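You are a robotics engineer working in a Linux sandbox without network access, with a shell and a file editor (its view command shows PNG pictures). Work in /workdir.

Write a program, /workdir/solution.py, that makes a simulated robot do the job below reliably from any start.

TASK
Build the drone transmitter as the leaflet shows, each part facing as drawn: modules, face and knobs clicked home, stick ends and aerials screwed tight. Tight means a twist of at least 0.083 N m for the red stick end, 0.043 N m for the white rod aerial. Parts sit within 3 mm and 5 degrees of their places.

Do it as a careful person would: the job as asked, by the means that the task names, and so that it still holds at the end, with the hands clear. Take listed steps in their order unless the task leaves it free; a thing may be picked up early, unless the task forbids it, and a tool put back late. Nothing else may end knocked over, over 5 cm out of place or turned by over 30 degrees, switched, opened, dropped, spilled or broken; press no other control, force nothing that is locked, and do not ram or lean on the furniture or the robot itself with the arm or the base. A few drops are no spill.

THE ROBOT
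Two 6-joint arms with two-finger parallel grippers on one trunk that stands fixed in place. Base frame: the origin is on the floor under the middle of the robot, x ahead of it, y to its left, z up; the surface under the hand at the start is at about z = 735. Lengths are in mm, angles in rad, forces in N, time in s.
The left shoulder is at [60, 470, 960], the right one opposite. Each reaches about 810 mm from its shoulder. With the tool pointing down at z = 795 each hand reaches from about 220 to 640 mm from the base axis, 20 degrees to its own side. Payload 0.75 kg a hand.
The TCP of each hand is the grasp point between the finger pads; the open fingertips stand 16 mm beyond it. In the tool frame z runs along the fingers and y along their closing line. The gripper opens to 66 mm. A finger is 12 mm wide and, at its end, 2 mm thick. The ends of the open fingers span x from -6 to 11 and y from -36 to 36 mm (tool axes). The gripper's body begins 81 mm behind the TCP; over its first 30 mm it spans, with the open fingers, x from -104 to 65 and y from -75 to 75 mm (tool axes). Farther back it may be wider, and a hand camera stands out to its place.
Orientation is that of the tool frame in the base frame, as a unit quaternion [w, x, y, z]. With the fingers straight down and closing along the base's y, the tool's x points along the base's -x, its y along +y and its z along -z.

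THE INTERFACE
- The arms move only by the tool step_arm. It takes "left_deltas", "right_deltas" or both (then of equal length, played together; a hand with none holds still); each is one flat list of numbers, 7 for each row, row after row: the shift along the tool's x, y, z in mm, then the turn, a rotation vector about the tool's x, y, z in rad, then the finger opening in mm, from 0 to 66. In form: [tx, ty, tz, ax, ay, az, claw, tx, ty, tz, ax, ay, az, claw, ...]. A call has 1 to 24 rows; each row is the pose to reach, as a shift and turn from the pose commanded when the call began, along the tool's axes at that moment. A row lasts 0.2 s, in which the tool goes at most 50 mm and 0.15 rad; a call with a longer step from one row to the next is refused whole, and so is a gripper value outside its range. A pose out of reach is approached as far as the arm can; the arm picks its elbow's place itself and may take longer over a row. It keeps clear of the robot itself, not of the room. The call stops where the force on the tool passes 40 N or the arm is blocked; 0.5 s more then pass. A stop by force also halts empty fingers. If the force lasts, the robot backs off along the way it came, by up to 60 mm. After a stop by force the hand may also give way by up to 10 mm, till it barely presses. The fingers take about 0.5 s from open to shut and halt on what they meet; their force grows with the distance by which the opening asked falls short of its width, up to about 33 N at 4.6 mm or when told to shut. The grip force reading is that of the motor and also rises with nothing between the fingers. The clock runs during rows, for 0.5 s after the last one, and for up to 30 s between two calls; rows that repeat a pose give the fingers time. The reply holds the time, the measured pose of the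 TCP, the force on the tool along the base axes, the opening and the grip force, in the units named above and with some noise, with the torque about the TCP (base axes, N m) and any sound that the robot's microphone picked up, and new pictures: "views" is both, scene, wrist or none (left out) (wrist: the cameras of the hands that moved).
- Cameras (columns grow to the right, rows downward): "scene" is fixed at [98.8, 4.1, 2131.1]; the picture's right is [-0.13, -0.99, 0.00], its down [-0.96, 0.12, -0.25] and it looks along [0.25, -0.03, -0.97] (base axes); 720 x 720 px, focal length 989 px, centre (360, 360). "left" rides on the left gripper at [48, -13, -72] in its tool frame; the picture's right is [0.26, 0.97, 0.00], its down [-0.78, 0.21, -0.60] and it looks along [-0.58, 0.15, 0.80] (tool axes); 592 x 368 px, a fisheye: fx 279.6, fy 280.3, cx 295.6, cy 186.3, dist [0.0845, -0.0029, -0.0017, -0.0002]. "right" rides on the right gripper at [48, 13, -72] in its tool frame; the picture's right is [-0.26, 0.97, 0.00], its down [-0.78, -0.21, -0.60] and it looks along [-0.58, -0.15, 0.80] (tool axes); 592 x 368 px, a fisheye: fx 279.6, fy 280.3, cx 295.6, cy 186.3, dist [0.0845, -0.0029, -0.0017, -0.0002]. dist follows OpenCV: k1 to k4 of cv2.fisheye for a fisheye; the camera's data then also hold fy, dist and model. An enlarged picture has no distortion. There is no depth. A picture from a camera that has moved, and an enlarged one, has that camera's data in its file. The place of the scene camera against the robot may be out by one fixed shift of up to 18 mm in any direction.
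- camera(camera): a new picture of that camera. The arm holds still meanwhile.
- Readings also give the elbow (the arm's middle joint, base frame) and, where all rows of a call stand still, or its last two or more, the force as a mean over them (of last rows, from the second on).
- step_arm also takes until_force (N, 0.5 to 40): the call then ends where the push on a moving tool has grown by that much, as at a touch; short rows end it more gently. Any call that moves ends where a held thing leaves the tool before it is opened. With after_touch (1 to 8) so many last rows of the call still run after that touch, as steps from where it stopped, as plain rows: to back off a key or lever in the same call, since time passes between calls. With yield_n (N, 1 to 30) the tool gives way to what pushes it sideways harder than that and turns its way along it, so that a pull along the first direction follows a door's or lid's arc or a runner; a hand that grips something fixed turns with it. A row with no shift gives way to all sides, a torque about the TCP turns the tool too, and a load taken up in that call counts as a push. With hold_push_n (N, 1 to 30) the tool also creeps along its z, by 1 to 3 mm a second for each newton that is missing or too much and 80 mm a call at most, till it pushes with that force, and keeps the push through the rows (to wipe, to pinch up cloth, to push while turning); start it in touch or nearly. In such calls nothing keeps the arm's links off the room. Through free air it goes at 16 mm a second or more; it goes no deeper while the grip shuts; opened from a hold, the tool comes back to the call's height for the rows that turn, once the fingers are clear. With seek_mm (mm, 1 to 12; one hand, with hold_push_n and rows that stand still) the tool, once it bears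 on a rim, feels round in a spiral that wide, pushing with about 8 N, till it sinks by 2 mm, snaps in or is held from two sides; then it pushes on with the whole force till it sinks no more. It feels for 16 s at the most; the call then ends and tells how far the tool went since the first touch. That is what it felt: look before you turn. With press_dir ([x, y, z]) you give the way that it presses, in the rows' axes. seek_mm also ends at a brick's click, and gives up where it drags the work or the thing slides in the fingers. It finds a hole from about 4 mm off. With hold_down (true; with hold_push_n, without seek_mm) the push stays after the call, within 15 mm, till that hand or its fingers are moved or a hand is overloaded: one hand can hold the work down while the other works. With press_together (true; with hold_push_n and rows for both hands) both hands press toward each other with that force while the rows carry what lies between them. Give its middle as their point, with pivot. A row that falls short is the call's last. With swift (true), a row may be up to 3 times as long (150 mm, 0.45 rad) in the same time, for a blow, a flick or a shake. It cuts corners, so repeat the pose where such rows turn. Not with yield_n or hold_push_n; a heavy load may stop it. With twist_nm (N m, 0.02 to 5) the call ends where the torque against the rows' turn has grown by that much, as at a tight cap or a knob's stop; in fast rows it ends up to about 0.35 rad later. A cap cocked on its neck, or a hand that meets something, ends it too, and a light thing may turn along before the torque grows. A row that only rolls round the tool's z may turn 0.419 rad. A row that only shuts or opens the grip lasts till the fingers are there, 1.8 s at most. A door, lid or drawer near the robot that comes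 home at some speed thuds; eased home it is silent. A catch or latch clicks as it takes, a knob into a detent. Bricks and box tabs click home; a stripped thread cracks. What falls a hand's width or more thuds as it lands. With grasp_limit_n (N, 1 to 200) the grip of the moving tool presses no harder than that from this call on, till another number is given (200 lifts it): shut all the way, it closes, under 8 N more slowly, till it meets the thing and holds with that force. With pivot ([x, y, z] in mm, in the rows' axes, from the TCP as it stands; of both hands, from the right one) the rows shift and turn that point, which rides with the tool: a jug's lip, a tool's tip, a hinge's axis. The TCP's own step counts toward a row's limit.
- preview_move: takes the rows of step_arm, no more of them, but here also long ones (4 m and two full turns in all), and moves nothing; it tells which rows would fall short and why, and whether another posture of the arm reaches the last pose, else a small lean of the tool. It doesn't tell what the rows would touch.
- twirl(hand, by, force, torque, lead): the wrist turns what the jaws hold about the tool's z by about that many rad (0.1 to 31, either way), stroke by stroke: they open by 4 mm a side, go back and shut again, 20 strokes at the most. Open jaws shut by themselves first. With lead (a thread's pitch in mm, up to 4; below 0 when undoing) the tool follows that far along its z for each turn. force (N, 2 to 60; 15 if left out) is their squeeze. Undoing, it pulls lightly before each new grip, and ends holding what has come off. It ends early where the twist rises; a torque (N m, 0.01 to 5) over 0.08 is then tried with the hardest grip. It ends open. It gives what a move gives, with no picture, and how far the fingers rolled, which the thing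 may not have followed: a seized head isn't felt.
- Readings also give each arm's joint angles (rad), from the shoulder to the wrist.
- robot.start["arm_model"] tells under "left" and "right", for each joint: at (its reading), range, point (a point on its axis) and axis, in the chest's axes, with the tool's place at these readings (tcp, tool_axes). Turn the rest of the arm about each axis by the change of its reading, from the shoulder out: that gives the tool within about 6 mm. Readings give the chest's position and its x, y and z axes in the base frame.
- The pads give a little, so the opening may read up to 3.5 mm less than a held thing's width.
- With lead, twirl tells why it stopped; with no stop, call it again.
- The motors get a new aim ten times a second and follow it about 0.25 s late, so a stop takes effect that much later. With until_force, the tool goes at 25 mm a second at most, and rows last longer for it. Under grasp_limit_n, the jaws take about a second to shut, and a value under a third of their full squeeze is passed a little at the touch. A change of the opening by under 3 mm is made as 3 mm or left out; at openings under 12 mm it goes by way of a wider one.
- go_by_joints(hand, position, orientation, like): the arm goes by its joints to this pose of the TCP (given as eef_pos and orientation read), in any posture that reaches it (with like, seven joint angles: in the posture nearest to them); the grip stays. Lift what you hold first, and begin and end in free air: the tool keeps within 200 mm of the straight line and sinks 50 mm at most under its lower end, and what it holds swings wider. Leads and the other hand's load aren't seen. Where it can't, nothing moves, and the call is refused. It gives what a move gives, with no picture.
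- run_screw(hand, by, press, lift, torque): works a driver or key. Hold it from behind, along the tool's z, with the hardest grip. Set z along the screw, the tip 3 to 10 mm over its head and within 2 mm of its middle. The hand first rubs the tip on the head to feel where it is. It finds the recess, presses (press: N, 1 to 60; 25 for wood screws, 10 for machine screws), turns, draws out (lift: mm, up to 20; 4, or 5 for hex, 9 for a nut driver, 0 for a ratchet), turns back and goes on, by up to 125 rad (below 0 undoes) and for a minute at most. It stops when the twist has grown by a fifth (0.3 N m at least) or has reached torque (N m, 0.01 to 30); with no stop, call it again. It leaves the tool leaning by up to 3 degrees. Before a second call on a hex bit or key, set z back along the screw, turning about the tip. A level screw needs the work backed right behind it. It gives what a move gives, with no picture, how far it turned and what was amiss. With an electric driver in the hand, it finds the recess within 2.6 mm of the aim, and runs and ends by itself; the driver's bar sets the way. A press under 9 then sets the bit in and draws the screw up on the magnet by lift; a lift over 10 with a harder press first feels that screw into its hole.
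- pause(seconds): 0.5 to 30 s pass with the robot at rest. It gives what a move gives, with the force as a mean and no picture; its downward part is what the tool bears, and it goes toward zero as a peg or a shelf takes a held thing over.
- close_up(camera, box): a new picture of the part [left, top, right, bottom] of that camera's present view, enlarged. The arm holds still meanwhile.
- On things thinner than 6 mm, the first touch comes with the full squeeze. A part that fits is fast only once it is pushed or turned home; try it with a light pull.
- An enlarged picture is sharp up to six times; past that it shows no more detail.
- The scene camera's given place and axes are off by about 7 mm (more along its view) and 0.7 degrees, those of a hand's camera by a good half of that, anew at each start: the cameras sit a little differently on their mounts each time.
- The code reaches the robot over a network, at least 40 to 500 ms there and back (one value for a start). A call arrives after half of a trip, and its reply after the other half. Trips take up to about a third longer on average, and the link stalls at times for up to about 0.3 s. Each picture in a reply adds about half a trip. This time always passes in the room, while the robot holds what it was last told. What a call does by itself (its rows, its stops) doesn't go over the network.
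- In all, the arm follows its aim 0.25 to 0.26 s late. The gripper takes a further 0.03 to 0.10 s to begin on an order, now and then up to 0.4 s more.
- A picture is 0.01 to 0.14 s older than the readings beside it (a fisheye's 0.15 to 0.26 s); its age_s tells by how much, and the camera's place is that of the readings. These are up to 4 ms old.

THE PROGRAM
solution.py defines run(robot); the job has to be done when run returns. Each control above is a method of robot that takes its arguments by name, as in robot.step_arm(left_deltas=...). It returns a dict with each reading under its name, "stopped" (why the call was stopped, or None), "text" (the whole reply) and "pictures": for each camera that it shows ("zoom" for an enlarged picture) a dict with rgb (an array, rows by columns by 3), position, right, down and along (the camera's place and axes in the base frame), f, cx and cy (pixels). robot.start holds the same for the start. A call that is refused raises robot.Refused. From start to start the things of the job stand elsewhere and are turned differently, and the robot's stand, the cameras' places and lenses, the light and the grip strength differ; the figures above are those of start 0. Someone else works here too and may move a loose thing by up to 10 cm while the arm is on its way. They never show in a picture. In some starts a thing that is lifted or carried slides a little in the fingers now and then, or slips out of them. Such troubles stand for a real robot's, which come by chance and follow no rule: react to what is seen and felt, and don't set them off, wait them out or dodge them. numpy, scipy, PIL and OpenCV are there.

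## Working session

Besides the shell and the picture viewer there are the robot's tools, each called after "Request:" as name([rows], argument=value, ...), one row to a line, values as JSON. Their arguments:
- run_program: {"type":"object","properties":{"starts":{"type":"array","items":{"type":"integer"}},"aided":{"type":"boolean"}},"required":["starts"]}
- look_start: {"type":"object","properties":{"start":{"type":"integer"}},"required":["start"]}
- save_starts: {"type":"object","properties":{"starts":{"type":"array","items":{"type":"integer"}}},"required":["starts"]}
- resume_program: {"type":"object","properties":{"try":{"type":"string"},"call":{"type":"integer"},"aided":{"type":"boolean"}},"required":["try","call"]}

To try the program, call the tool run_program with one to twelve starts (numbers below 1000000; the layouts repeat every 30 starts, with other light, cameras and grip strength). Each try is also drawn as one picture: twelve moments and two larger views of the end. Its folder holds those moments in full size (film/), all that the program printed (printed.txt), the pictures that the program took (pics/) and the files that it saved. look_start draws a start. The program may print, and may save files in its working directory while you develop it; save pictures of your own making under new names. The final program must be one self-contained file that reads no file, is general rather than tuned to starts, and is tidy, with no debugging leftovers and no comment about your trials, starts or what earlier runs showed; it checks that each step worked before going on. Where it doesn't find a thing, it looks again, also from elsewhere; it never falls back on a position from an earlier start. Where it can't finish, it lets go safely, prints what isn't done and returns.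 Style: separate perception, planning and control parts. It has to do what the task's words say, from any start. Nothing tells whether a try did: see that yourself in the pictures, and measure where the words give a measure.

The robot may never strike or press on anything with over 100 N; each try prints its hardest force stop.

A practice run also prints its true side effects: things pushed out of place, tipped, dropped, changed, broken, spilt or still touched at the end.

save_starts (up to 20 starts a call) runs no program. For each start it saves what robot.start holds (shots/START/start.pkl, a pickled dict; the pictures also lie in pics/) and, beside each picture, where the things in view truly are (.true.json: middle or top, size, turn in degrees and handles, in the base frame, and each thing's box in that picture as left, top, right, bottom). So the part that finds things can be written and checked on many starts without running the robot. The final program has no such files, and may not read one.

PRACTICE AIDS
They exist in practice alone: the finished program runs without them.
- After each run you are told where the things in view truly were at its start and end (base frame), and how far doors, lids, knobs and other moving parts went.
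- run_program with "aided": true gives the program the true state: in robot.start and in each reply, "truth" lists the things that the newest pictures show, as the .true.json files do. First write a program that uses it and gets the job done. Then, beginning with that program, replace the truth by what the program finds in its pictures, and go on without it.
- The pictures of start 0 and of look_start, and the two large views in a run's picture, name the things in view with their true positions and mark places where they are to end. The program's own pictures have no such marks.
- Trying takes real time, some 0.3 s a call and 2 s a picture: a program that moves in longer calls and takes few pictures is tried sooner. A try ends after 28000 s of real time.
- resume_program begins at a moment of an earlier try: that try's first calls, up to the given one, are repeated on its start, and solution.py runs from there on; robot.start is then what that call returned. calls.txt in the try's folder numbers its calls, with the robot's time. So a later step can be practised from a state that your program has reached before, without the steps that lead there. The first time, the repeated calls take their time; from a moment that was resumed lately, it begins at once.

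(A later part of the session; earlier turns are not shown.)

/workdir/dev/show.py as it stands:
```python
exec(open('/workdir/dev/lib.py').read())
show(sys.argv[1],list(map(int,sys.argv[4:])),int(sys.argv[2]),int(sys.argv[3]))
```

```bash
cd /workdir; ls; ls runs 2>/dev/null | tail -15; python3 dev/sum.py 046 | cut -c1-260 | head -40
```

```text
dev
pics
runs
shots
solution.py
src
start0
045_start136
045_start137
045_start138
046_start151
046_start153
046_start155
046_start157
046_start159
046_start163
046_start164
046_start169
046_start180
046_start182
046_start186
046_start191
046_start151 (17) 685:insp toggle switch s0.66 [0.5 -0.4 3.3|0.8 0.3 -0.2]; END 1651 calls, t 2393 cpu 57
046_start153 (17) 85:face is not where it was; 950:stick unit slipped; END 1839 calls, t 2908 cpu 61
046_start155 (17) 391:insp radio module s0.77 [-0.7 0.3 3.8|0.1 -1.5 -0.1]; END 1741 calls, t 2351 cpu 54
046_start157 (17) 126:stick end is not where it was; 355:WIGGLE; END 1704 calls, t 2407 cpu 59
046_start159 (17) 979:face slipped; 985:rummage face [76]; 989:rummage [451.8 -479.9 751.4] [-0.0 0.0 1.0]; 1120:WIGGLE; END 1767 calls, t 2876 cpu 58
046_start163 (17) 689:insp toggle switch s0.66 [-0.0 -0.3 2.6|0.6 -0.2 0.1]; 722:WIGGLE; END 1672 calls, t 2151 cpu 58
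046_start164 (17) 971:WIGGLE; END 1595 calls, t 2271 cpu 49
046_start169 (17) END 1770 calls, t 2813 cpu 58
046_start180 (17) END 1640 calls, t 2375 cpu 53
046_start182 (17) 1099:face is not where it was; 1106:rummage face [74]; 1110:rummage [645.1 -298.7 751.5] [0.0 -0.0 1.0]; END 1892 calls, t 2466 cpu 68
046_start186 (7) 610:toggle switch was not gripped well; 613:gone toggle switch; 617:rummage toggle switch [54, 0]; 621:rummage None; 730:toggle switch cannot be taken; 742:rummage toggle switch [0, 0, 0, 0, 64, 0, 0, 0]; 752:toggle switch cannot be taken; 762
046_start191 (17) END 1873 calls, t 2622 cpu 62
```

```bash
cd /workdir; W=170 dev/lg 046_start186 0 | tail -50
```

```text
450 inspect display module support 0 0.68 [0.4 0.1 -0.1 | -0.5 -0.4 -0.1] clicked True
450 CHECKPOINT t 771 cpu 18
450 take right motor [290.5 45.5 748.3] lean 10 cost 0.1
464 insert motor [-56.0 -43.0 6.0]
493 inspect motor support 0 0.79 [0.0 -0.2 0.9 | 0.0 -0.1 0.0] clicked False
493 CHECKPOINT t 843 cpu 19
495 take left motor [586.2 82.2 747.0] lean 30 cost 1.0
514 leave motor [342.5 -97.5 735.0] 1.00
542 CHECKPOINT t 928 cpu 20
545 take right motor [342.4 -99.9 747.2] lean 0 cost 0.0
561 insert motor [56.0 -43.0 6.0]
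590 inspect motor support 0 0.70 [0.0 -0.3 0.7 | -0.1 0.2 -0.0] clicked False
590 CHECKPOINT t 1009 cpu 21
592 take left toggle switch [570.3 4.2 760.8] lean 30 cost 4.5
610 SETBACK the toggle switch was not gripped well
613 gone toggle switch
617 rummage toggle switch [54, 0]
621 rummage None
629 CHECKPOINT t 1091 cpu 28
632 take left toggle switch [456.9 346.7 761.3] lean 20 cost 0.3
646 leave toggle switch [322.5 -77.5 735.0] 1.00
686 CHECKPOINT t 1192 cpu 30
688 take right toggle switch [322.7 -78.2 762.4] lean 0 cost 0.0
701 insert toggle switch [-56.0 51.0 6.0]
730 inspect toggle switch support 0 0.70 [0.0 0.8 2.4 | -0.2 -0.0 0.0] clicked False
730 CHECKPOINT t 1268 cpu 31
730 SETBACK the toggle switch cannot be taken
742 rummage toggle switch [0, 0, 0, 0, 64, 0, 0, 0]
752 CHECKPOINT t 1306 cpu 43
752 SETBACK the toggle switch cannot be taken
762 rummage toggle switch [0, 0, 0, 0, 0]
767 CHECKPOINT t 1332 cpu 50
767 SETBACK the toggle switch cannot be taken
775 rummage toggle switch [0, 0, 0]
779 CHECKPOINT t 1351 cpu 56
779 SETBACK the toggle switch cannot be taken
788 rummage toggle switch [0, 0, 0, 0]
792 CHECKPOINT t 1372 cpu 63
792 SETBACK the toggle switch cannot be taken
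800 rummage toggle switch [0, 0, 0]
804 CHECKPOINT t 1391 cpu 69
804 SETBACK the toggle switch cannot be taken
812 rummage toggle switch [0, 0, 0]
816 CHECKPOINT t 1409 cpu 75
816 SETBACK the toggle switch cannot be taken
824 rummage toggle switch [0, 0, 0]
828 CHECKPOINT t 1427 cpu 80
828 SETBACK the toggle switch cannot be taken
828 STUCK the toggle switch cannot be taken
831 END t 1438 cpu 80
```

```bash
cd /workdir; W=230 dev/lg 046_start186 3 588 632 | head -70; sed -n 590,615p runs/046_start186/calls.txt | cut -c1-220
```

```text
590   base support 0.58 [-0.3 0.1 -0.0 | -0.0 -0.1 0.2]
590 inspect motor support 0 0.70 [0.0 -0.3 0.7 | -0.1 0.2 -0.0] clicked False
590 CHECKPOINT t 1009 cpu 21
592 take left toggle switch [570.3 4.2 760.8] lean 30 cost 4.5
596   judge toggle switch gain 1.77 support 0.50
596   locate toggle switch [0.2 -0.1 0.1 | 0.1 -0.3 -0.2]
599   judge toggle switch gain 1.71 support 0.52
599   locate toggle switch [0.1 0.2 0.1 | 0.1 -0.0 0.1]
600     settle [-0.2 -1.9 0.9 | -0.1 -0.2 0.2] step [-0.0 -0.0 -0.0 -11.1 -5.5 0.0] got [0.0 0.1 -1.5 -11.8 -1.0 3.6]
602     settle [0.5 0.0 -2.3 | 0.1 -0.0 0.1] step [-0.0 4.5 -0.0 2.1 -6.6 -0.0] got [0.2 7.4 -11.8 10.7 0.1 -1.2]
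603     settle [-1.9 0.0 -1.8 | -0.1 0.6 0.2] step [-0.0 0.0 1.6 -8.6 5.5 -0.0] got [1.0 0.2 -2.4 -11.1 10.5 -2.1]
604     settle [-0.3 -0.2 -1.5 | 0.0 -0.2 -0.1] step [-0.0 1.4 2.4 -2.7 -4.5 0.0] got [2.0 1.4 8.3 -9.5 -10.0 2.3]
605     settle [0.1 -0.7 1.3 | 0.4 -0.5 -0.3] step [-3.1 -1.6 -0.0 12.0 -0.0 -0.0] got [-6.9 -1.0 -1.5 22.6 6.2 -5.9]
606     settle [1.5 0.0 1.1 | -0.5 0.0 0.2] step [3.1 -0.0 -0.0 -7.8 -5.9 0.0] got [6.1 -0.3 -2.3 -21.0 -0.6 5.5]
606   at grip [0.2 -0.3 0.0 | 0.3 -0.5 -0.2]
607   gap 0.0 of 6.4 [-0.8 0.6 -1.0 | 0.5 -0.2 -0.2]
610 SETBACK the toggle switch was not gripped well
613 gone toggle switch
614 blob [603.3 -22.5 745.0] 809 None
616   judge toggle switch gain 1.06 support 0.55
617 rummage toggle switch [54, 0]
621 rummage None
629   judge toggle switch gain 0.98 support 0.32
629   judge toggle switch gain 1.33 support 0.39
629 blob [604.6 -23.0 745.0] 889 toggle switch [611.4 -30.2 741.4] 41.04
629 CHECKPOINT t 1091 cpu 28
632 take left toggle switch [456.9 346.7 761.3] lean 20 cost 0.3
590 1009.8 s close_up
591 1017.8 s step_arm
592 1019.0 s go_by_joints
593 1024.2 s step_arm
594 1025.4 s go_by_joints
595 1026.0 s close_up
596 1026.7 s close_up
597 1029.4 s step_arm
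598 1029.9 s close_up
599 1030.6 s close_up
600 1032.5 s step_arm
601 1035.2 s step_arm
602 1036.7 s step_arm
603 1038.3 s step_arm
604 1040.0 s step_arm
605 1041.6 s step_arm
606 1043.2 s step_arm
607 1044.7 s step_arm
608 1046.3 s step_arm
609 1048.5 s step_arm
610 1050.8 s step_arm
611 1056.6 s step_arm
612 1057.8 s go_by_joints
613 1058.3 s close_up
614 1059.0 s close_up
615 1059.9 s close_up
```

```bash
cd /workdir; cat src/62_grasps.py
```

```text
# =============================================================================
# Planning: how to take a part, and where to put it
# =============================================================================

RELEASE_ROOM = 7.0  # how much wider than a part the fingers open to let go of it
LEVEL = 0.13  # the most slope of the fingers' closing line at a thing that rests on the table
RIGHTING_COST = 9.0  # of leaving a part a quarter turn off upright, which takes one more move


@dataclass
class Holds:
    """Ways to grip one thing: the tool in the thing's frame, widths, openings on the way there, and costs."""
    tools: np.ndarray
    widths: np.ndarray
    openings: np.ndarray
    costs: np.ndarray

    def __getitem__(self, index):
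        return Holds(self.tools[index], self.widths[index], self.openings[index], self.costs[index])


@dataclass
class Move:
    """An arm is to take a thing with a hold and leave it at a pose."""
    cost: float
    arm: object
    thing: Thing
    hold: Holds
    goal: np.ndarray


def exact_holds(kind):
    """Which of a kind's holds are good enough for fitting it."""
    tools, _, costs = kind.holds
    return (lean_of(tools) < (1 if kind.twist else 46) * DEG) & (costs < ROUGH)


def ways_to_take(arm, thing, things, allowed=True, skews=(0.0,), rooms=(15, 8)):
    """The holds with which an arm can take a thing where it lies, the best first.

    A skew turns the hand off the gripped faces; a room is how much wider than them the fingers open.
    """
    tools, widths, costs = thing.kind.holds
    placed = thing.T @ tools
    keep = allowed & (np.abs(placed[:, 2, 1]) < (0.6 if thing.askew else LEVEL)) & (lean_of(placed) < MOST_LEAN)
    index, skew, room = (x.ravel() for x in np.meshgrid(np.flatnonzero(keep), skews, rooms))
    placed, widths = placed[index], widths[index]
    pinches = placed[:, :3, :3] @ PINCH + placed[:, :3, 3]
    placed[:, :3, :3] = about(2, skew) @ placed[:, :3, :3]
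    placed[:, :3, 3] = pinches - placed[:, :3, :3] @ PINCH
    spans = (widths + 12 * np.abs(np.sin(skew))) / np.cos(skew)
    openings = np.minimum(spans + room, FULL_GAP)
    costs = costs[index] + 1.5 * (room < 10) + 3 * (room < 6) + (lean_of(placed) / (35 * DEG)) ** 2 + 12 * np.abs(skew)
    costs[spans > FULL_GAP - 6] = np.inf

    costs += np.maximum(strain(arm, placed), strain(arm, backed(placed, 70)))
    if np.isfinite(costs).any():
        points = hand_at(placed, openings)
        flat = pose(thing.middle, rot(thing.slope)) @ pose(-thing.middle)
        own = Terrain([Thing(thing.kind, flat @ thing.T)], apply(flat, points[:, HAND_SIDES != 0]))
        floor = TABLE_Z if thing.on_table else thing.bottom + 3
        lifts = np.maximum((own.under(0) + 1 - own.above).max(1), floor + 1.5 - points[..., 2].min(1))
        costs[lifts > 3.5] = np.inf
        placed[:, 2, 3] += np.maximum(lifts, 0)
        costs += crowding(hand_at(placed, openings), things, thing)
    return Holds(inverse(thing.T) @ placed, widths, openings, costs)[np.argsort(costs)[:np.isfinite(costs).sum()]]


def leaving_costs(arm, tools, widths, things):
    """The cost of letting go of a part at poses (n, 4, 4) of the tool."""
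    costs = strain(arm, tools)
    rounded = np.c_[np.round(tools[:, :3].reshape(-1, 12), 1), widths] + 0.0
    reached = np.flatnonzero(np.isfinite(costs))
    _, first, same = np.unique(rounded[reached], axis=0, return_index=True, return_inverse=True)
    points = hand_at(tools[reached[first]], np.minimum(widths[reached[first]] + RELEASE_ROOM, FULL_GAP))
    costs[reached] += crowding(points, things)[same.ravel()]
    return costs


def seating_costs(arm, thing, tools, widths, seat, scene):
    """For each of some holds and each turn that suits the seat, the cost of setting a thing in and letting go."""
    turns = thing.kind.turns
    placed = (scene.base.T @ seat @ turns)[None] @ tools[:, None]
    costs = leaving_costs(arm, placed.reshape(-1, 4, 4), np.repeat(widths, len(turns)), scene.besides(thing))
    return costs.reshape(placed.shape[:2]) + (lean_of(tools)[:, None] / (14 * DEG)) ** 2


def plan_fitting(arm, thing, seat, scene):
    """The best move that takes a thing straight to a seat of the base, or None. Its goal is in the base's frame."""
    holds = ways_to_take(arm, thing, scene.things, exact_holds(thing.kind))
    if not thing.upright or len(holds.costs) == 0:
        return None
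    costs = seating_costs(arm, thing, holds.tools, holds.widths, seat, scene) + holds.costs[:, None]
    hold, turn = np.unravel_index(costs.argmin(), costs.shape)
    move = Move(costs.min(), arm, thing, holds[hold], seat @ thing.kind.turns[turn])
    return move if np.isfinite(move.cost) else None


def any_ways_to_take(arm, thing, things):
    holds = ways_to_take(arm, thing, things)
    if len(holds.costs) and holds.costs[0] < 4:
        return holds
    return ways_to_take(arm, thing, things, skews=np.arange(-30, 31, 15) * DEG, rooms=(15, 8, 5))


def free_spots(scene, thing, things, shoulder):
    """Places with room for a thing, and what they cost the arm at a shoulder that has to take it from there."""
    spots, room = scene.cells[::4, ::4].reshape(-1, 2), scene.room(things)[::4, ::4].ravel() - thing.kind.radius
    distance = norm(spots - shoulder[:2])
    costs = np.minimum((np.maximum(distance - 520, 0) / 35) ** 2, 6 + distance / 200)
    costs += (np.maximum(330 - distance, 0) / 50) ** 2 + (22 / np.maximum(room, 1)) ** 2
    costs += norm(spots - thing.middle[:2]) / 400
    return spots[room > 12], costs[room > 12]


def clear_of_table(resting, tools, widths, least=0):
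    """Which holds of a resting thing have level fingers and a hand that stays so high above the table."""
    tools = resting @ tools
    clear = (np.abs(tools[:, 2, 1]) < LEVEL) & (lean_of(tools) < MOST_LEAN)
    clear[clear] = hand_at(tools[clear], widths[clear])[..., 2].min(1) > TABLE_Z + least
    return clear


def best_holds_at(arm, goals, tools, openings, costs, things):
    """For each goal of a thing, which hold suits an arm best there, and its cost."""
    placed = goals[:, None] @ tools
    costs = costs + np.maximum(strain(arm, placed), strain(arm, backed(placed, 70)))
    rows, best = np.arange(len(goals)), costs.argmin(1)
    return best, costs[rows, best] + crowding(hand_at(placed[rows, best], openings[best]), things)


def onward_costs(arm, thing, resting, goals, seat, scene, things):
    """What it will cost the fitting arm to stand a thing up, or else to fit it, from each of these goals."""
    kind = thing.kind
    tools, widths, costs = kind.holds
    usable = clear_of_table(resting, tools, widths, -2)
    if resting[2, 2] < 0.5:
        nearer = [rest for rest, _ in kind.rests if 0.5 < rest[2, 2] - resting[2, 2] < 1.5]
        usable &= np.any([clear_of_table(kind.resting(EZ, rest), tools, widths) for rest in nearer], 0)
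        least, costs = RIGHTING_COST * (1 - resting[2, 2]), 0.0
    elif seat is not None:
        usable &= exact_holds(kind)
        least, costs = 0.0, costs[usable] + seating_costs(arm, thing, tools[usable], widths[usable], seat, scene).min(1)
    else:
        return 0.0
    if not usable.any():
        return 3 * RIGHTING_COST
    _, costs = best_holds_at(arm, goals, tools[usable], widths[usable] + 15, costs, things)
    return least + np.minimum(costs, RIGHTING_COST - 1)


def plan_ferry(arms, fitter, thing, scene, keep_free=(), seat=None, ignored=()):
    """The best move that brings a thing nearer to standing upright within easy reach of the fitting arm."""
    kind, moves = thing.kind, []
    others = scene.besides(thing, *ignored)
    spots, spot_costs = free_spots(scene, thing, others + list(keep_free), fitter.chain.shoulder)
    for arm in arms:
        holds = any_ways_to_take(arm, thing, scene.things)
        beyond = np.maximum(norm(spots - arm.chain.shoulder[:2]) - 600, 0)
        chosen = np.argsort(spot_costs + (beyond / 60) ** 2)
        chosen = np.r_[chosen[:16], chosen[16:160:9]]
        for rest, _ in kind.rests:
            resting = kind.resting(np.zeros(3), rest)
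            usable = holds[np.flatnonzero(clear_of_table(resting, holds.tools, holds.widths))[:24]]
            if len(usable.costs) == 0 or len(chosen) == 0:
                continue
            goals = np.array([flat_pose(*spot, 0, k * np.pi / 6) @ resting
                              for spot in spots[chosen] for k in range(12)])
            turning = 1 - ((goals[:, None] @ usable.tools)[..., :3, 0] * (thing.T @ usable.tools)[:, :3, 0]).sum(-1)
            best, costs = best_holds_at(arm, goals, usable.tools, usable.openings, usable.costs + 0.3 * turning, others)
            costs += np.repeat(spot_costs[chosen], 12)
            costs += onward_costs(fitter, thing, resting, goals, seat, scene, others)
            costs[alike(goals, thing.T)] = np.inf
            moves.append(Move(costs.min(), arm, thing, usable[best[costs.argmin()]], goals[costs.argmin()]))
    return min((move for move in moves if np.isfinite(move.cost)), key=lambda move: move.cost, default=None)


def loose_parts(scene, thing, point):
    """The parts that are not fitted yet, other than a thing; those nearest to a point first."""
    loose = [other for other in scene.besides(thing) if other.kind in LEAFLET_ORDER]
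    return sorted(loose, key=lambda other: norm(other.middle - point) - other.kind.radius)


def plan_step_nearer(arms, fitter, thing, scene, keep_free=(), seat=None):
    """A ferrying of a thing or, if it cannot be taken, of a loose neighbour that is in the way; else None."""
    def can_be_taken(things):
        return any(len(any_ways_to_take(arm, thing, things).costs) for arm in arms)

    if can_be_taken(scene.things):
        return plan_ferry(arms, fitter, thing, scene, keep_free, seat)
    loose = loose_parts(scene, thing, thing.middle)
    for count, other in enumerate(loose[:5], 1):
        if can_be_taken(scene.besides(*loose[:count])):
            return plan_ferry(arms, fitter, other, scene, [*keep_free, other, Thing(BASE, pose(thing.middle))])
    return None


def plan_handover(arms, fitter, thing, seat, scene):
    """The next move toward having a thing where it can be fitted from; if there is no room for that, it makes some."""
    move = plan_step_nearer(arms, fitter, thing, scene, seat=seat)
    if move and (move.thing is not thing or move.cost < RIGHTING_COST):
        return move
    ideal = plan_ferry(arms, fitter, thing, scene, seat=seat, ignored=loose_parts(scene, thing, thing.middle))
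    if ideal and (move is None or ideal.cost + 6 < move.cost):
        place = Thing(thing.kind, ideal.goal)
        for other in loose_parts(scene, thing, place.middle):
            if norm(other.middle - place.middle) < thing.kind.radius + other.kind.radius + 25:
                return plan_step_nearer(arms, fitter, other, scene, [Thing(BASE, place.T)]) or move
    return move


def plan_put_down(arm, scene):
    """A pose on the table for the arm's load, near to where it was taken from."""
    kind, others = arm.load.kind, scene.besides(arm.load)
    up = max((rest[2] for rest, _ in kind.rests), key=lambda up: up @ arm.taken_from[2, :3])
    rotation = arm.taken_from[:3, :3] @ rot(turn_between(up, arm.taken_from[2, :3]))
    resting, before = kind.resting(np.zeros(3), rotation), Thing(kind, arm.taken_from)
    spots = free_spots(scene, before, others, arm.chain.shoulder)[0]
    spots = np.r_[spots, before.middle[None, :2]] if len(spots) == 0 or before.on_table else spots
    spots = spots[np.argsort(norm(spots - before.middle[:2]))[:120:3]]
    turns = np.arange(-5, 7) * np.pi / 6
    goals = np.array([flat_pose(*spot, 0, turn) @ resting for spot in spots for turn in turns])
    tools = goals @ inverse(arm.grasp)
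    costs = leaving_costs(arm, tools, np.full(len(goals), arm.held_gap), others) + strain(arm, backed(tools, 70))
    return goals[np.argmin(costs + np.add.outer(np.arange(len(spots)) / 5, np.abs(turns)).ravel())]


BASE_CORNERS = np.array([(-85, -70, 0), (85, -70, 0), (85, 70, 0), (51, 91, 0), (-51, 91, 0), (-85, 70, 0)])
SEAT_POINTS = np.array([seat[:3, 3] for kind in LEAFLET_ORDER for seat in kind.seats])


def slide(start, goals, fraction):
    """Poses on the way along the table from a start to goals (..., 4, 4)."""
    turns = wrap(np.arctan2(goals[..., 1, 0], goals[..., 0, 0]) - yaw_of(start))
    between = goals.copy()
    between[..., :3, :3] = about(2, yaw_of(start) + fraction * turns)
    between[..., :3, 3] = start[:3, 3] + fraction * (goals[..., :3, 3] - start[:3, 3])
    return between


def gaps_to_base(sites, thing):
    """The distance of a thing from the base's outline at each of many sites."""
    kind = thing.kind
    points = apply(thing.T, kind.hull[::1 + len(kind.hull) // 24]) if kind.radius > 35 else thing.middle[None]
    local = (points[:, :2] - sites[:, None, :2, 3]) @ sites[:, :2, :2]
    body, lugs = (norm(np.maximum(np.abs(local - middle) - half, 0)).min(1)
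                  for middle, half in (((0, 0), (63, 48)), ((0, 40), (29, 29))))
    return np.minimum(body, lugs) - 22 - (0 if kind.radius > 35 else kind.radius)


def site_costs(sites, scene, shoulder):
    """How badly the base stands at each site for the fitting arm."""
    seats, corners = (points @ sites[:, :3, :3].transpose(0, 2, 1) + sites[:, None, :3, 3]
                      for points in (SEAT_POINTS, BASE_CORNERS))
    distances = norm(seats[..., :2] - shoulder[:2])
    costs = np.maximum(distances.max(1) - 525, 0) / 7 + np.maximum(distances.max(1) - 570, 0) / 2
    costs += np.maximum(290 - distances.min(1), 0) / 10 + np.maximum(sites[:, 1, 3] + 170, 0) / 40
    return costs + 50 * (on_map(scene.room([]), corners) < 10).any(1)


def plan_slide(arms, fitter, scene, fixed):
    """A slide of the base to a better site or None, and the things other than the fixed ones that have to make way."""
    base = scene.base
    others = scene.besides(base)
    sites = np.array([base.T] + [flat_pose(x, y, TABLE_Z, yaw_of(base.T) + k * 15 * DEG)
                                 for x in range(300, 560, 15) for y in range(-360, 30, 15) for k in range(-4, 5)])
    costs = site_costs(sites, scene, fitter.chain.shoulder)
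    way = [slide(base.T, sites, fraction) for fraction in np.linspace(0.1, 1, 8)]
    blocks = []
    for thing in others:
        gaps = np.array([gaps_to_base(step, thing) for step in way])
        present = gaps_to_base(sites[:1], thing)[0]
        blocks.append((gaps.min(0) < min(10, present - 2)) | (gaps[-1] < min(16, present - 2)))
        costs[blocks[-1]] += np.inf if thing in fixed else 1.2 + thing.kind.radius / 40
        costs += np.maximum(45 - gaps[-1], 0) / 12 * (thing.kind is AERIAL)
    costs[1:] += 2 + norm(sites[1:, :3, 3] - base.T[:3, 3]) / 150 + 0.7 * norm(sites[1:, :3, 0] - base.T[:3, 0])
    best, made_way = Move(costs[0], None, base, None, base.T), []
    for arm in arms:
        holds = ways_to_take(arm, base, [base])[:40]
        hopeful = np.flatnonzero(costs < best.cost)
        at_goal = 0.4 * (holds.costs + strain(arm, sites[hopeful, None] @ holds.tools)).min(1, initial=np.inf)
        order = np.argsort(costs[hopeful] + at_goal)[:60]
        for k, least in zip(hopeful[order], (costs[hopeful] + at_goal)[order]):
            if least >= best.cost:
                break
            blockers = [thing for thing, block in zip(others, blocks) if block[k]]
            tools = np.array([base.T] + [step[k] for step in way[1::2]])[:, None] @ holds.tools
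            points = np.concatenate([hand_at(step, holds.openings) for step in tools], 1)
            totals = costs[k] + 0.4 * (holds.costs + strain(arm, tools).max(0))
            totals += crowding(points, scene.besides(base, *blockers))
            if totals.min() < best.cost:
                best, made_way = Move(totals.min(), arm, base, holds[totals.argmin()], sites[k]), blockers
    return best if best.arm else None, made_way


def plan_site(arms, fitter, scene):
    """The next move toward a better site for the base: its slide, or a clearing of its way. None if it stands well."""
    fixed = scene.rack()
    while True:
        move, blockers = plan_slide(arms, fitter, scene, fixed)
        if not blockers:
            return move
        log('site', move.arm.side, move.goal[:2, 3], 'cost %.1f' % move.cost, [thing.kind.name for thing in blockers])  # DEV
        largest = max(blockers, key=lambda thing: thing.kind.radius)
        track = [Thing(BASE, slide(scene.base.T, move.goal, fraction)) for fraction in np.linspace(0, 1, 6)]
        move = plan_step_nearer(arms, fitter, largest, scene, track)
        if move:
            return move
        fixed.append(largest)


def clearance(thing, tool, opening):
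    """How far above its gripping pose the tool has to stay for the fingertips to clear a thing, with some to spare."""
    tips = Terrain([thing], hand_at(tool[None], [opening])[0, HAND_POINTS[:, 2] > FINGERTIP - 1])
    return max((tips.under(12) - tips.above).max(), 0) + 6


def squared(grasp, hold):
    """A thing's pose in the tool's frame once the shutting fingers have centred it and turned it to their faces."""
    closing = grasp[:3, :3] @ hold[:3, 1]
    R = rot(turn_between(closing, EY)) @ grasp[:3, :3]
    spot = apply(hold, PINCH)
    return pose(apply(grasp, spot) * (1, 0, 1) - R @ spot, R)


def in_fingers(tool, grasp, kind, slack):
    """The estimate for a held thing, which may have slid along the pads and turned between them."""
    T = tool @ grasp
    estimate = within(T, [slack, 0.3, slack], [0.012, 0.02 * slack, 0.012], tool)
    lever = carried(apply(tool, PINCH), T[:3, 3])
    spin = np.eye(6)
    spin[3:, 3:] -= np.outer(T[:3, 2], T[:3, 2]) * (not kind.period)
    return Estimate(T, spin @ lever @ estimate.cov @ lever.T @ spin + 1e-9 * np.eye(6))


def laid_flat(T, like):
    """A pose at the place and yaw of one and at the height and tilt of another."""
    turn = rotvec(T @ inverse(like))[2]
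    return pose((*T[:2, 3], like[2, 3]), rot(EZ * turn) @ like[:3, :3])
```

```bash
cd /workdir; ls runs/046_start186/pics | sed -n 1,400p | grep -E '^(59[0-9]|6[0-2][0-9])' | tr '\n' ' '; python3 dev/show.py 046_start186 4 400 595 596 598 599 613 614 615 616 | head; ls runs/046_start186; cat src/70_arm.py
```

```text
596_zoom.json 596_zoom.png 597_zoom.json 597_zoom.png 603_zoom.json 603_zoom.png 604_zoom.json 604_zoom.png 606_zoom.json 606_zoom.png 607_zoom.json 607_zoom.png 617_zoom.json 617_zoom.png 620_zoom.json 620_zoom.png 621_zoom.json 621_zoom.png 623_zoom.json 623_zoom.png 629_zoom.json 629_zoom.png calls.txt
ck_121.pkl
ck_143.pkl
ck_182.pkl
ck_225.pkl
ck_274.pkl
ck_314.pkl
ck_363.pkl
ck_405.pkl
ck_450.pkl
ck_493.pkl
ck_542.pkl
ck_590.pkl
ck_629.pkl
ck_686.pkl
ck_730.pkl
ck_752.pkl
ck_767.pkl
ck_779.pkl
ck_78.pkl
ck_792.pkl
ck_804.pkl
ck_816.pkl
ck_828.pkl
film
film.png
joints.pkl
keep.pkl
log.txt
pics
printed.txt
solution.py


# =============================================================================
# Control: one arm with its gripper and camera
# =============================================================================

ROW_SHIFT, ROW_TURN, MOST_ROWS = 45.0, 0.135, 24
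REST_ROWS = 2  # the arm trails its aim, and a picture is older than its readings
# A joint's aim less its reading: in the middle of its friction, and how much more it takes to slide it.
# The second rows are for each unit of the hand's lever about the shoulder.
DROOP = 1e-3 * np.array([[0.5, -2.4, -4.4, 0, 0, 0], [0, -14.5, -1, 0, 0, 0]])
FRICTION = 1e-3 * np.array([[3, 12.2, 6.5, 3.5, 3.5, 2.5], [0, 5.6, 0, 0, 0, 0]])
GIVE = 1e-3 / np.array([110, 200, 250, 30, 55, 20])  # rad of lead for each N mm of torque
POSE_WEIGHTS = np.array([1, 1, 1, 45, 45, 45])  # mm that count as much as a mm or a rad of error
WIDE_BOX = [86, 0, 506, 368]


class Arm:
    """Moves the tool to true poses in spite of soft joints that stick."""

    def __init__(self, robot, side):
        start = robot.start
        self.robot, self.side = robot, side
        self.chain = Chain(start["arm_model"][side], np.array(start["chest position"]))
        self.lens = start["pictures"][side]
        self.calibration = Calibration(self.chain, self.joints_read(start))
        self.clicked = False  # whether something has been heard to snap home
        self.read(start)
        self.mount = self.stated_mount = inverse(self.chain.forward(self.q)) @ View(self.lens).read
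        self.load, self.grasp = None, None  # the thing in the fingers, and its pose in the tool's frame
        self.bias = np.zeros(6)  # what the joints have lately needed beyond their usual lead
        self.aim = self.aim_for(self.q)  # the joints as commanded
        self.opening = FULL_GAP
        self.failures = []  # poses of the tool at which something went wrong
        self.mat_colour = View(self.lens).mat_colour

    @property
    def q(self):
        return self.calibration.q

    @property
    def tool(self):
        return self.calibration.tool(self.q)

    @property
    def foot(self):
        """The middle of the load's underside, in the tool's frame."""
        return self.grasp[:3, 3]

    def joints_read(self, reply):
        w, x, y, z = reply[self.side + "_orientation"]
        return self.chain.refine(np.array(reply[self.side + "_joint angles"])[MOVING_JOINTS] * self.chain.signs,
                                 pose(reply[self.side + "_eef_pos"], Rotation.from_quat([x, y, z, w]).as_matrix()))

    def read(self, reply):
        self.reply = reply
        self.gap = reply[self.side + "_finger_gap"]
        self.force = np.array(reply[self.side + "_contact_force"])  # DEV
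        self.calibration.track(self.joints_read(reply))
        return self.listen(reply)

    def listen(self, reply):
        self.clicked |= any(line.startswith("heard") and ("snap" in line or "click" in line)
                            for line in reply["text"].splitlines())
        return reply

    def aim_for(self, q, step=0.0):
        """The aim at which the joints end a step at q; those with no step are left in the middle of their friction."""
        lever = (1, self.chain.load(q)[1])
        return q + lever @ DROOP + np.sign(step) * (np.abs(step) > 0.0012) * (lever @ FRICTION) + self.bias

    def fix_aim(self):
        """Commands the present aim as an absolute pose, so that it is known exactly again. For free air only."""
        T, like = self.chain.forward(self.aim), np.zeros(7)
        like[MOVING_JOINTS] = self.aim * self.chain.signs
        with suppress(self.robot.Refused):
            orientation = np.roll(Rotation.from_matrix(T[:3, :3]).as_quat(), 1).tolist()
            self.read(self.robot.go_by_joints(
                hand=self.side, position=T[:3, 3].tolist(), orientation=orientation, like=like.tolist()))

    def send(self, poses, **options):
        """One call with rows through these poses, which are given as the readings give them; False if it fell short."""
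        back = inverse(self.chain.forward(self.aim))
        rows = [[*(back @ T)[:3, 3], *rotvec(back @ T), self.opening] for T in poses]
        reply = self.read(self.robot.step_arm(**{self.side + "_deltas": np.ravel(rows).tolist()}, **options))
        done = not reply["stopped"] and not any("out of reach" in name for name in reply)
        self.aim = self.chain.joints(poses[-1]) if done else self.aim_for(self.q)
        return done

    def follow(self, aims, pace=1.0, **options):
        """Runs through joint aims in rows that are short enough; False if it was stopped."""
        poses, last = [], self.aim
        for aim in aims:
            step = difference(self.chain.forward(aim), self.chain.forward(last))
            turn = max(norm(step[3:]), np.abs(aim - last).max())
            count = int(1.1 * max(norm(step[:3]) / ROW_SHIFT, turn / ROW_TURN) / pace) + 1
            poses += [self.chain.forward(last + (aim - last) * k / count) for k in range(1, count + 1)]
            last = aim
        poses += poses[-1:] * REST_ROWS
        return all(self.send(poses[first:first + MOST_ROWS], **options) for first in range(0, len(poses), MOST_ROWS))

    def step_joints(self, step):
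        """Moves the joints by a small step, and learns from how far they get."""
        before = self.q
        done = self.follow([self.aim_for(before + step, step)])
        moved = self.q - before
        needed = np.where(np.abs(moved) > 0.002, self.aim - self.aim_for(self.q, moved), 0.004 * np.sign(step))
        self.bias = np.clip(self.bias + 0.35 * needed, -0.008, 0.008)
        return done

    def glide(self, poses, pace=1.0):
        """Moves through true poses of the tool; each joint's aim leads it by its friction."""
        goals = [self.q] + [self.calibration.joints(T) for T in poses]
        self.bias = self.bias / 2
        return self.follow([self.aim_for(goal, goal - last) for last, goal in zip(goals, goals[1:])], pace)

    def miss(self, T, point):
        """The nudge that a point of the tool lacks to its place under the pose T."""
        return difference(T @ pose(point), self.tool @ pose(point))

    def jacobian_at(self, point):
        return carried(self.tool[:3, 3], apply(self.tool, point)) @ self.calibration.jacobian()

    def settle(self, T, point=(0, 0, FINGERTIP), across=0.6, upright=1.5, turn=0.9 * DEG, yaw=0.9 * DEG):
        """Small steps until a point of the tool is in place; the light wrist takes the last of them."""
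        weights = POSE_WEIGHTS * (1, 1, 0.3, 1, 1, 1)
        for slack in 1 + np.maximum(np.arange(14) - 5, 0) / 6:
            miss = self.miss(T, point)
            if (np.r_[norm(miss[:2]), np.abs(miss[2:])] < slack * np.array([across, upright, turn, turn, yaw])).all():
                break
            J = self.jacobian_at(point)
            step = np.linalg.solve(J.T * weights ** 2 @ J + np.diag([1e3] * 3 + [1] * 3), J.T * weights ** 2 @ miss)
            heavy = J[:, :3] * step[:3]
            sideways = np.abs(step[0]) * norm(J[:2, 0]) > 0.5 * slack * turn * self.chain.hand
            in_plane = abs(miss[2]) > 0.8 * slack * upright or abs(step[1:3].sum() + step[4]) + abs(
                norm(heavy[:2, 1:].sum(1)) / self.chain.hand) > 0.7 * slack * turn
            step[:3] *= np.array([sideways, in_plane, in_plane]) & (np.abs(step[:3]) > 0.0012)
            light = J[:, 3:] * weights[:, None]
            step[3:] = np.linalg.solve(light.T @ light + np.eye(3), light.T @ (weights * (miss - J[:, :3] @ step[:3])))
            step[3:] *= np.abs(step[3:]) > np.array([0.55 * across / self.chain.hand] * 2 + [0.5 * yaw])
            before = self.q  # DEV
            if not self.step_joints(step):
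                break
            log('    settle', miss, 'step', 1000 * step[None], 'got', 1000 * (self.q - before)[None], level=3)  # DEV

    def press(self, goal, point, most, guided=0.0, enough=lambda: False):
        """Lowers a point of the tool toward its place, pushing with up to so many N where it is held up.

        Waist and elbow rest, and the push is shared out among the joints so that it acts straight down.
        Less than guided mm above its place, it lets the work steer it. Returns how far above its place it stays.
        """
        force, stalls, waits, height = 0.0, 0, 0, -self.miss(goal, point)[2]
        for _ in range(30):
            wanted = self.miss(goal, point) * (height > guided)
            waits = waits + 1 if norm(wanted[:2]) > 0.8 and force < 5 and waits < 2 else 0
            wanted[2], joints = (0, [3, 4, 5]) if waits else (-2, [1, 3, 4, 5])
            J, step = self.jacobian_at(point), np.zeros(6)
            step[joints] = np.linalg.lstsq(J[:, joints] * POSE_WEIGHTS[:, None], wanted * POSE_WEIGHTS, rcond=None)[0]
            start = self.aim_for(self.q, step) - force * GIVE * J[2]
            stopped = not self.follow([start, start + step])
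            sunk, height = height + self.miss(goal, point)[2], -self.miss(goal, point)[2]
            log('  press f %.0f' % force, 'height %.1f' % height, 'miss', self.miss(goal, point), 'F', self.force, 'gap', self.gap, 'wait', waits, level=1)  # DEV
            if not waits:
                stalls = stalls + 1 if force >= most and sunk < 0.3 else 0
                force = np.clip(force + (2 - sunk) * (0.9 if force < 3 else 2.5), -1, most)
            if stopped or enough() or height < -4 or stalls > (height > 1):
                break
        return height

    def wiggle(self):
        """Circles and twists the tool a little while it keeps up its push."""
        angles = np.linspace(0, 4 * np.pi, 17)
        ways = np.c_[np.zeros((17, 3)), np.sin(angles), np.cos(angles), np.sin(1.5 * angles)]
        self.follow(self.aim + 0.022 * np.sin(angles / 4)[:, None] * ways)

    def roll(self, spin, push=0.0):
        """Rolls the tool till its last joint reads spin, pushing with so many N; a load's foot keeps its place."""
        start = self.aim_for(self.q) - push * GIVE * self.calibration.jacobian()[2]
        aims = np.linspace(start, np.r_[start[:5], spin], int(abs(spin - start[5]) / (0.3 if push else 0.4)) + 2)
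        if self.load is None:
            return self.send([self.chain.forward(aim) for aim in aims])
        feet = np.array([apply(self.chain.forward(aim), self.foot)[:2] for aim in aims])
        aims[:, 3:5] += np.linalg.solve(self.jacobian_at(self.foot)[:2, 3:5], (feet[0] - feet).T).T
        return self.follow(aims)

    @property
    def twist(self):
        """The torque that holds against a roll of the tool."""
        return -np.array(self.reply[self.side + "_torque"]) @ self.tool[:3, 2]

    def relax(self, **options):
        self.follow([self.aim_for(self.q)], **options)

    def grip(self, opening, **options):
        self.opening = float(np.clip(opening, 0, FULL_GAP))
        self.relax(**options)

    def box_around(self, points, margin):
        """The box in the camera's own wide-angle picture that holds these points."""
        local = apply(inverse(self.tool @ self.mount), points)
        angle = np.arctan2(norm(local[:, :2]), local[:, 2])
        radius = angle * np.polyval([*self.lens["dist"][::-1], 1], angle ** 2) * self.lens["f"]
        pixels = unit(local[:, :2]) * radius[:, None] + (self.lens["cx"], self.lens["cy"])
        size = np.array(self.lens["rgb"].shape[1::-1])
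        low, high = np.clip(pixels.min(0) - margin, 0, size), np.clip(pixels.max(0) + margin, 0, size)
        middle, half = np.clip((low + high) / 2, 30, size - 30), max((high - low).max() / 2, 32)
        return np.r_[np.maximum(middle - half, 0), np.minimum(middle + half, size)].astype(int).tolist()

    def look(self, points=None, margin=12):
        """A wide view, which also improves the calibration, or an enlarged one of some points."""
        box = WIDE_BOX if points is None else self.box_around(points, margin)
        view = View(self.listen(self.robot.close_up(camera=self.side, box=box))["pictures"]["zoom"], self.mat_colour)
        self.calibration.track(self.chain.refine(self.q, view.read @ inverse(self.stated_mount)))
        view.hand = fingers_mesh(self.gap).moved(inverse(self.mount))
        view.T, cov = self.calibration.camera(self.mount)
        view.located = False
        if points is None:
            found = locate_on_grid(view, cov)
            if found:
                self.calibration.learn(self.mount, *found)
                view.T, view.located, self.mat_colour = self.tool @ self.mount, True, view.mat_colour
        if self.load:
            self.load.T = self.tool @ self.grasp
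        return view

    def find_mount(self):
        """Sets the camera's true place on the gripper by the outline of the fingers; True if it is sure."""
        view = View(self.robot.close_up(camera=self.side, box=WIDE_BOX)["pictures"]["zoom"])
        view.T = self.stated_mount
        fingers, best = fingers_mesh(self.gap), Estimate(np.eye(4), None)
        for shift in (0, -5, 5, 0):
            start = pose(best.T[:3, 3] + EZ * shift)
            found = fit(view, fingers, within(start, 3.5, 0.005), least_contrast=0.6)
            best = max(best, found, key=lambda estimate: estimate.support)
        self.mount = inverse(best.T) @ self.stated_mount
        return best.support > 0.7
```

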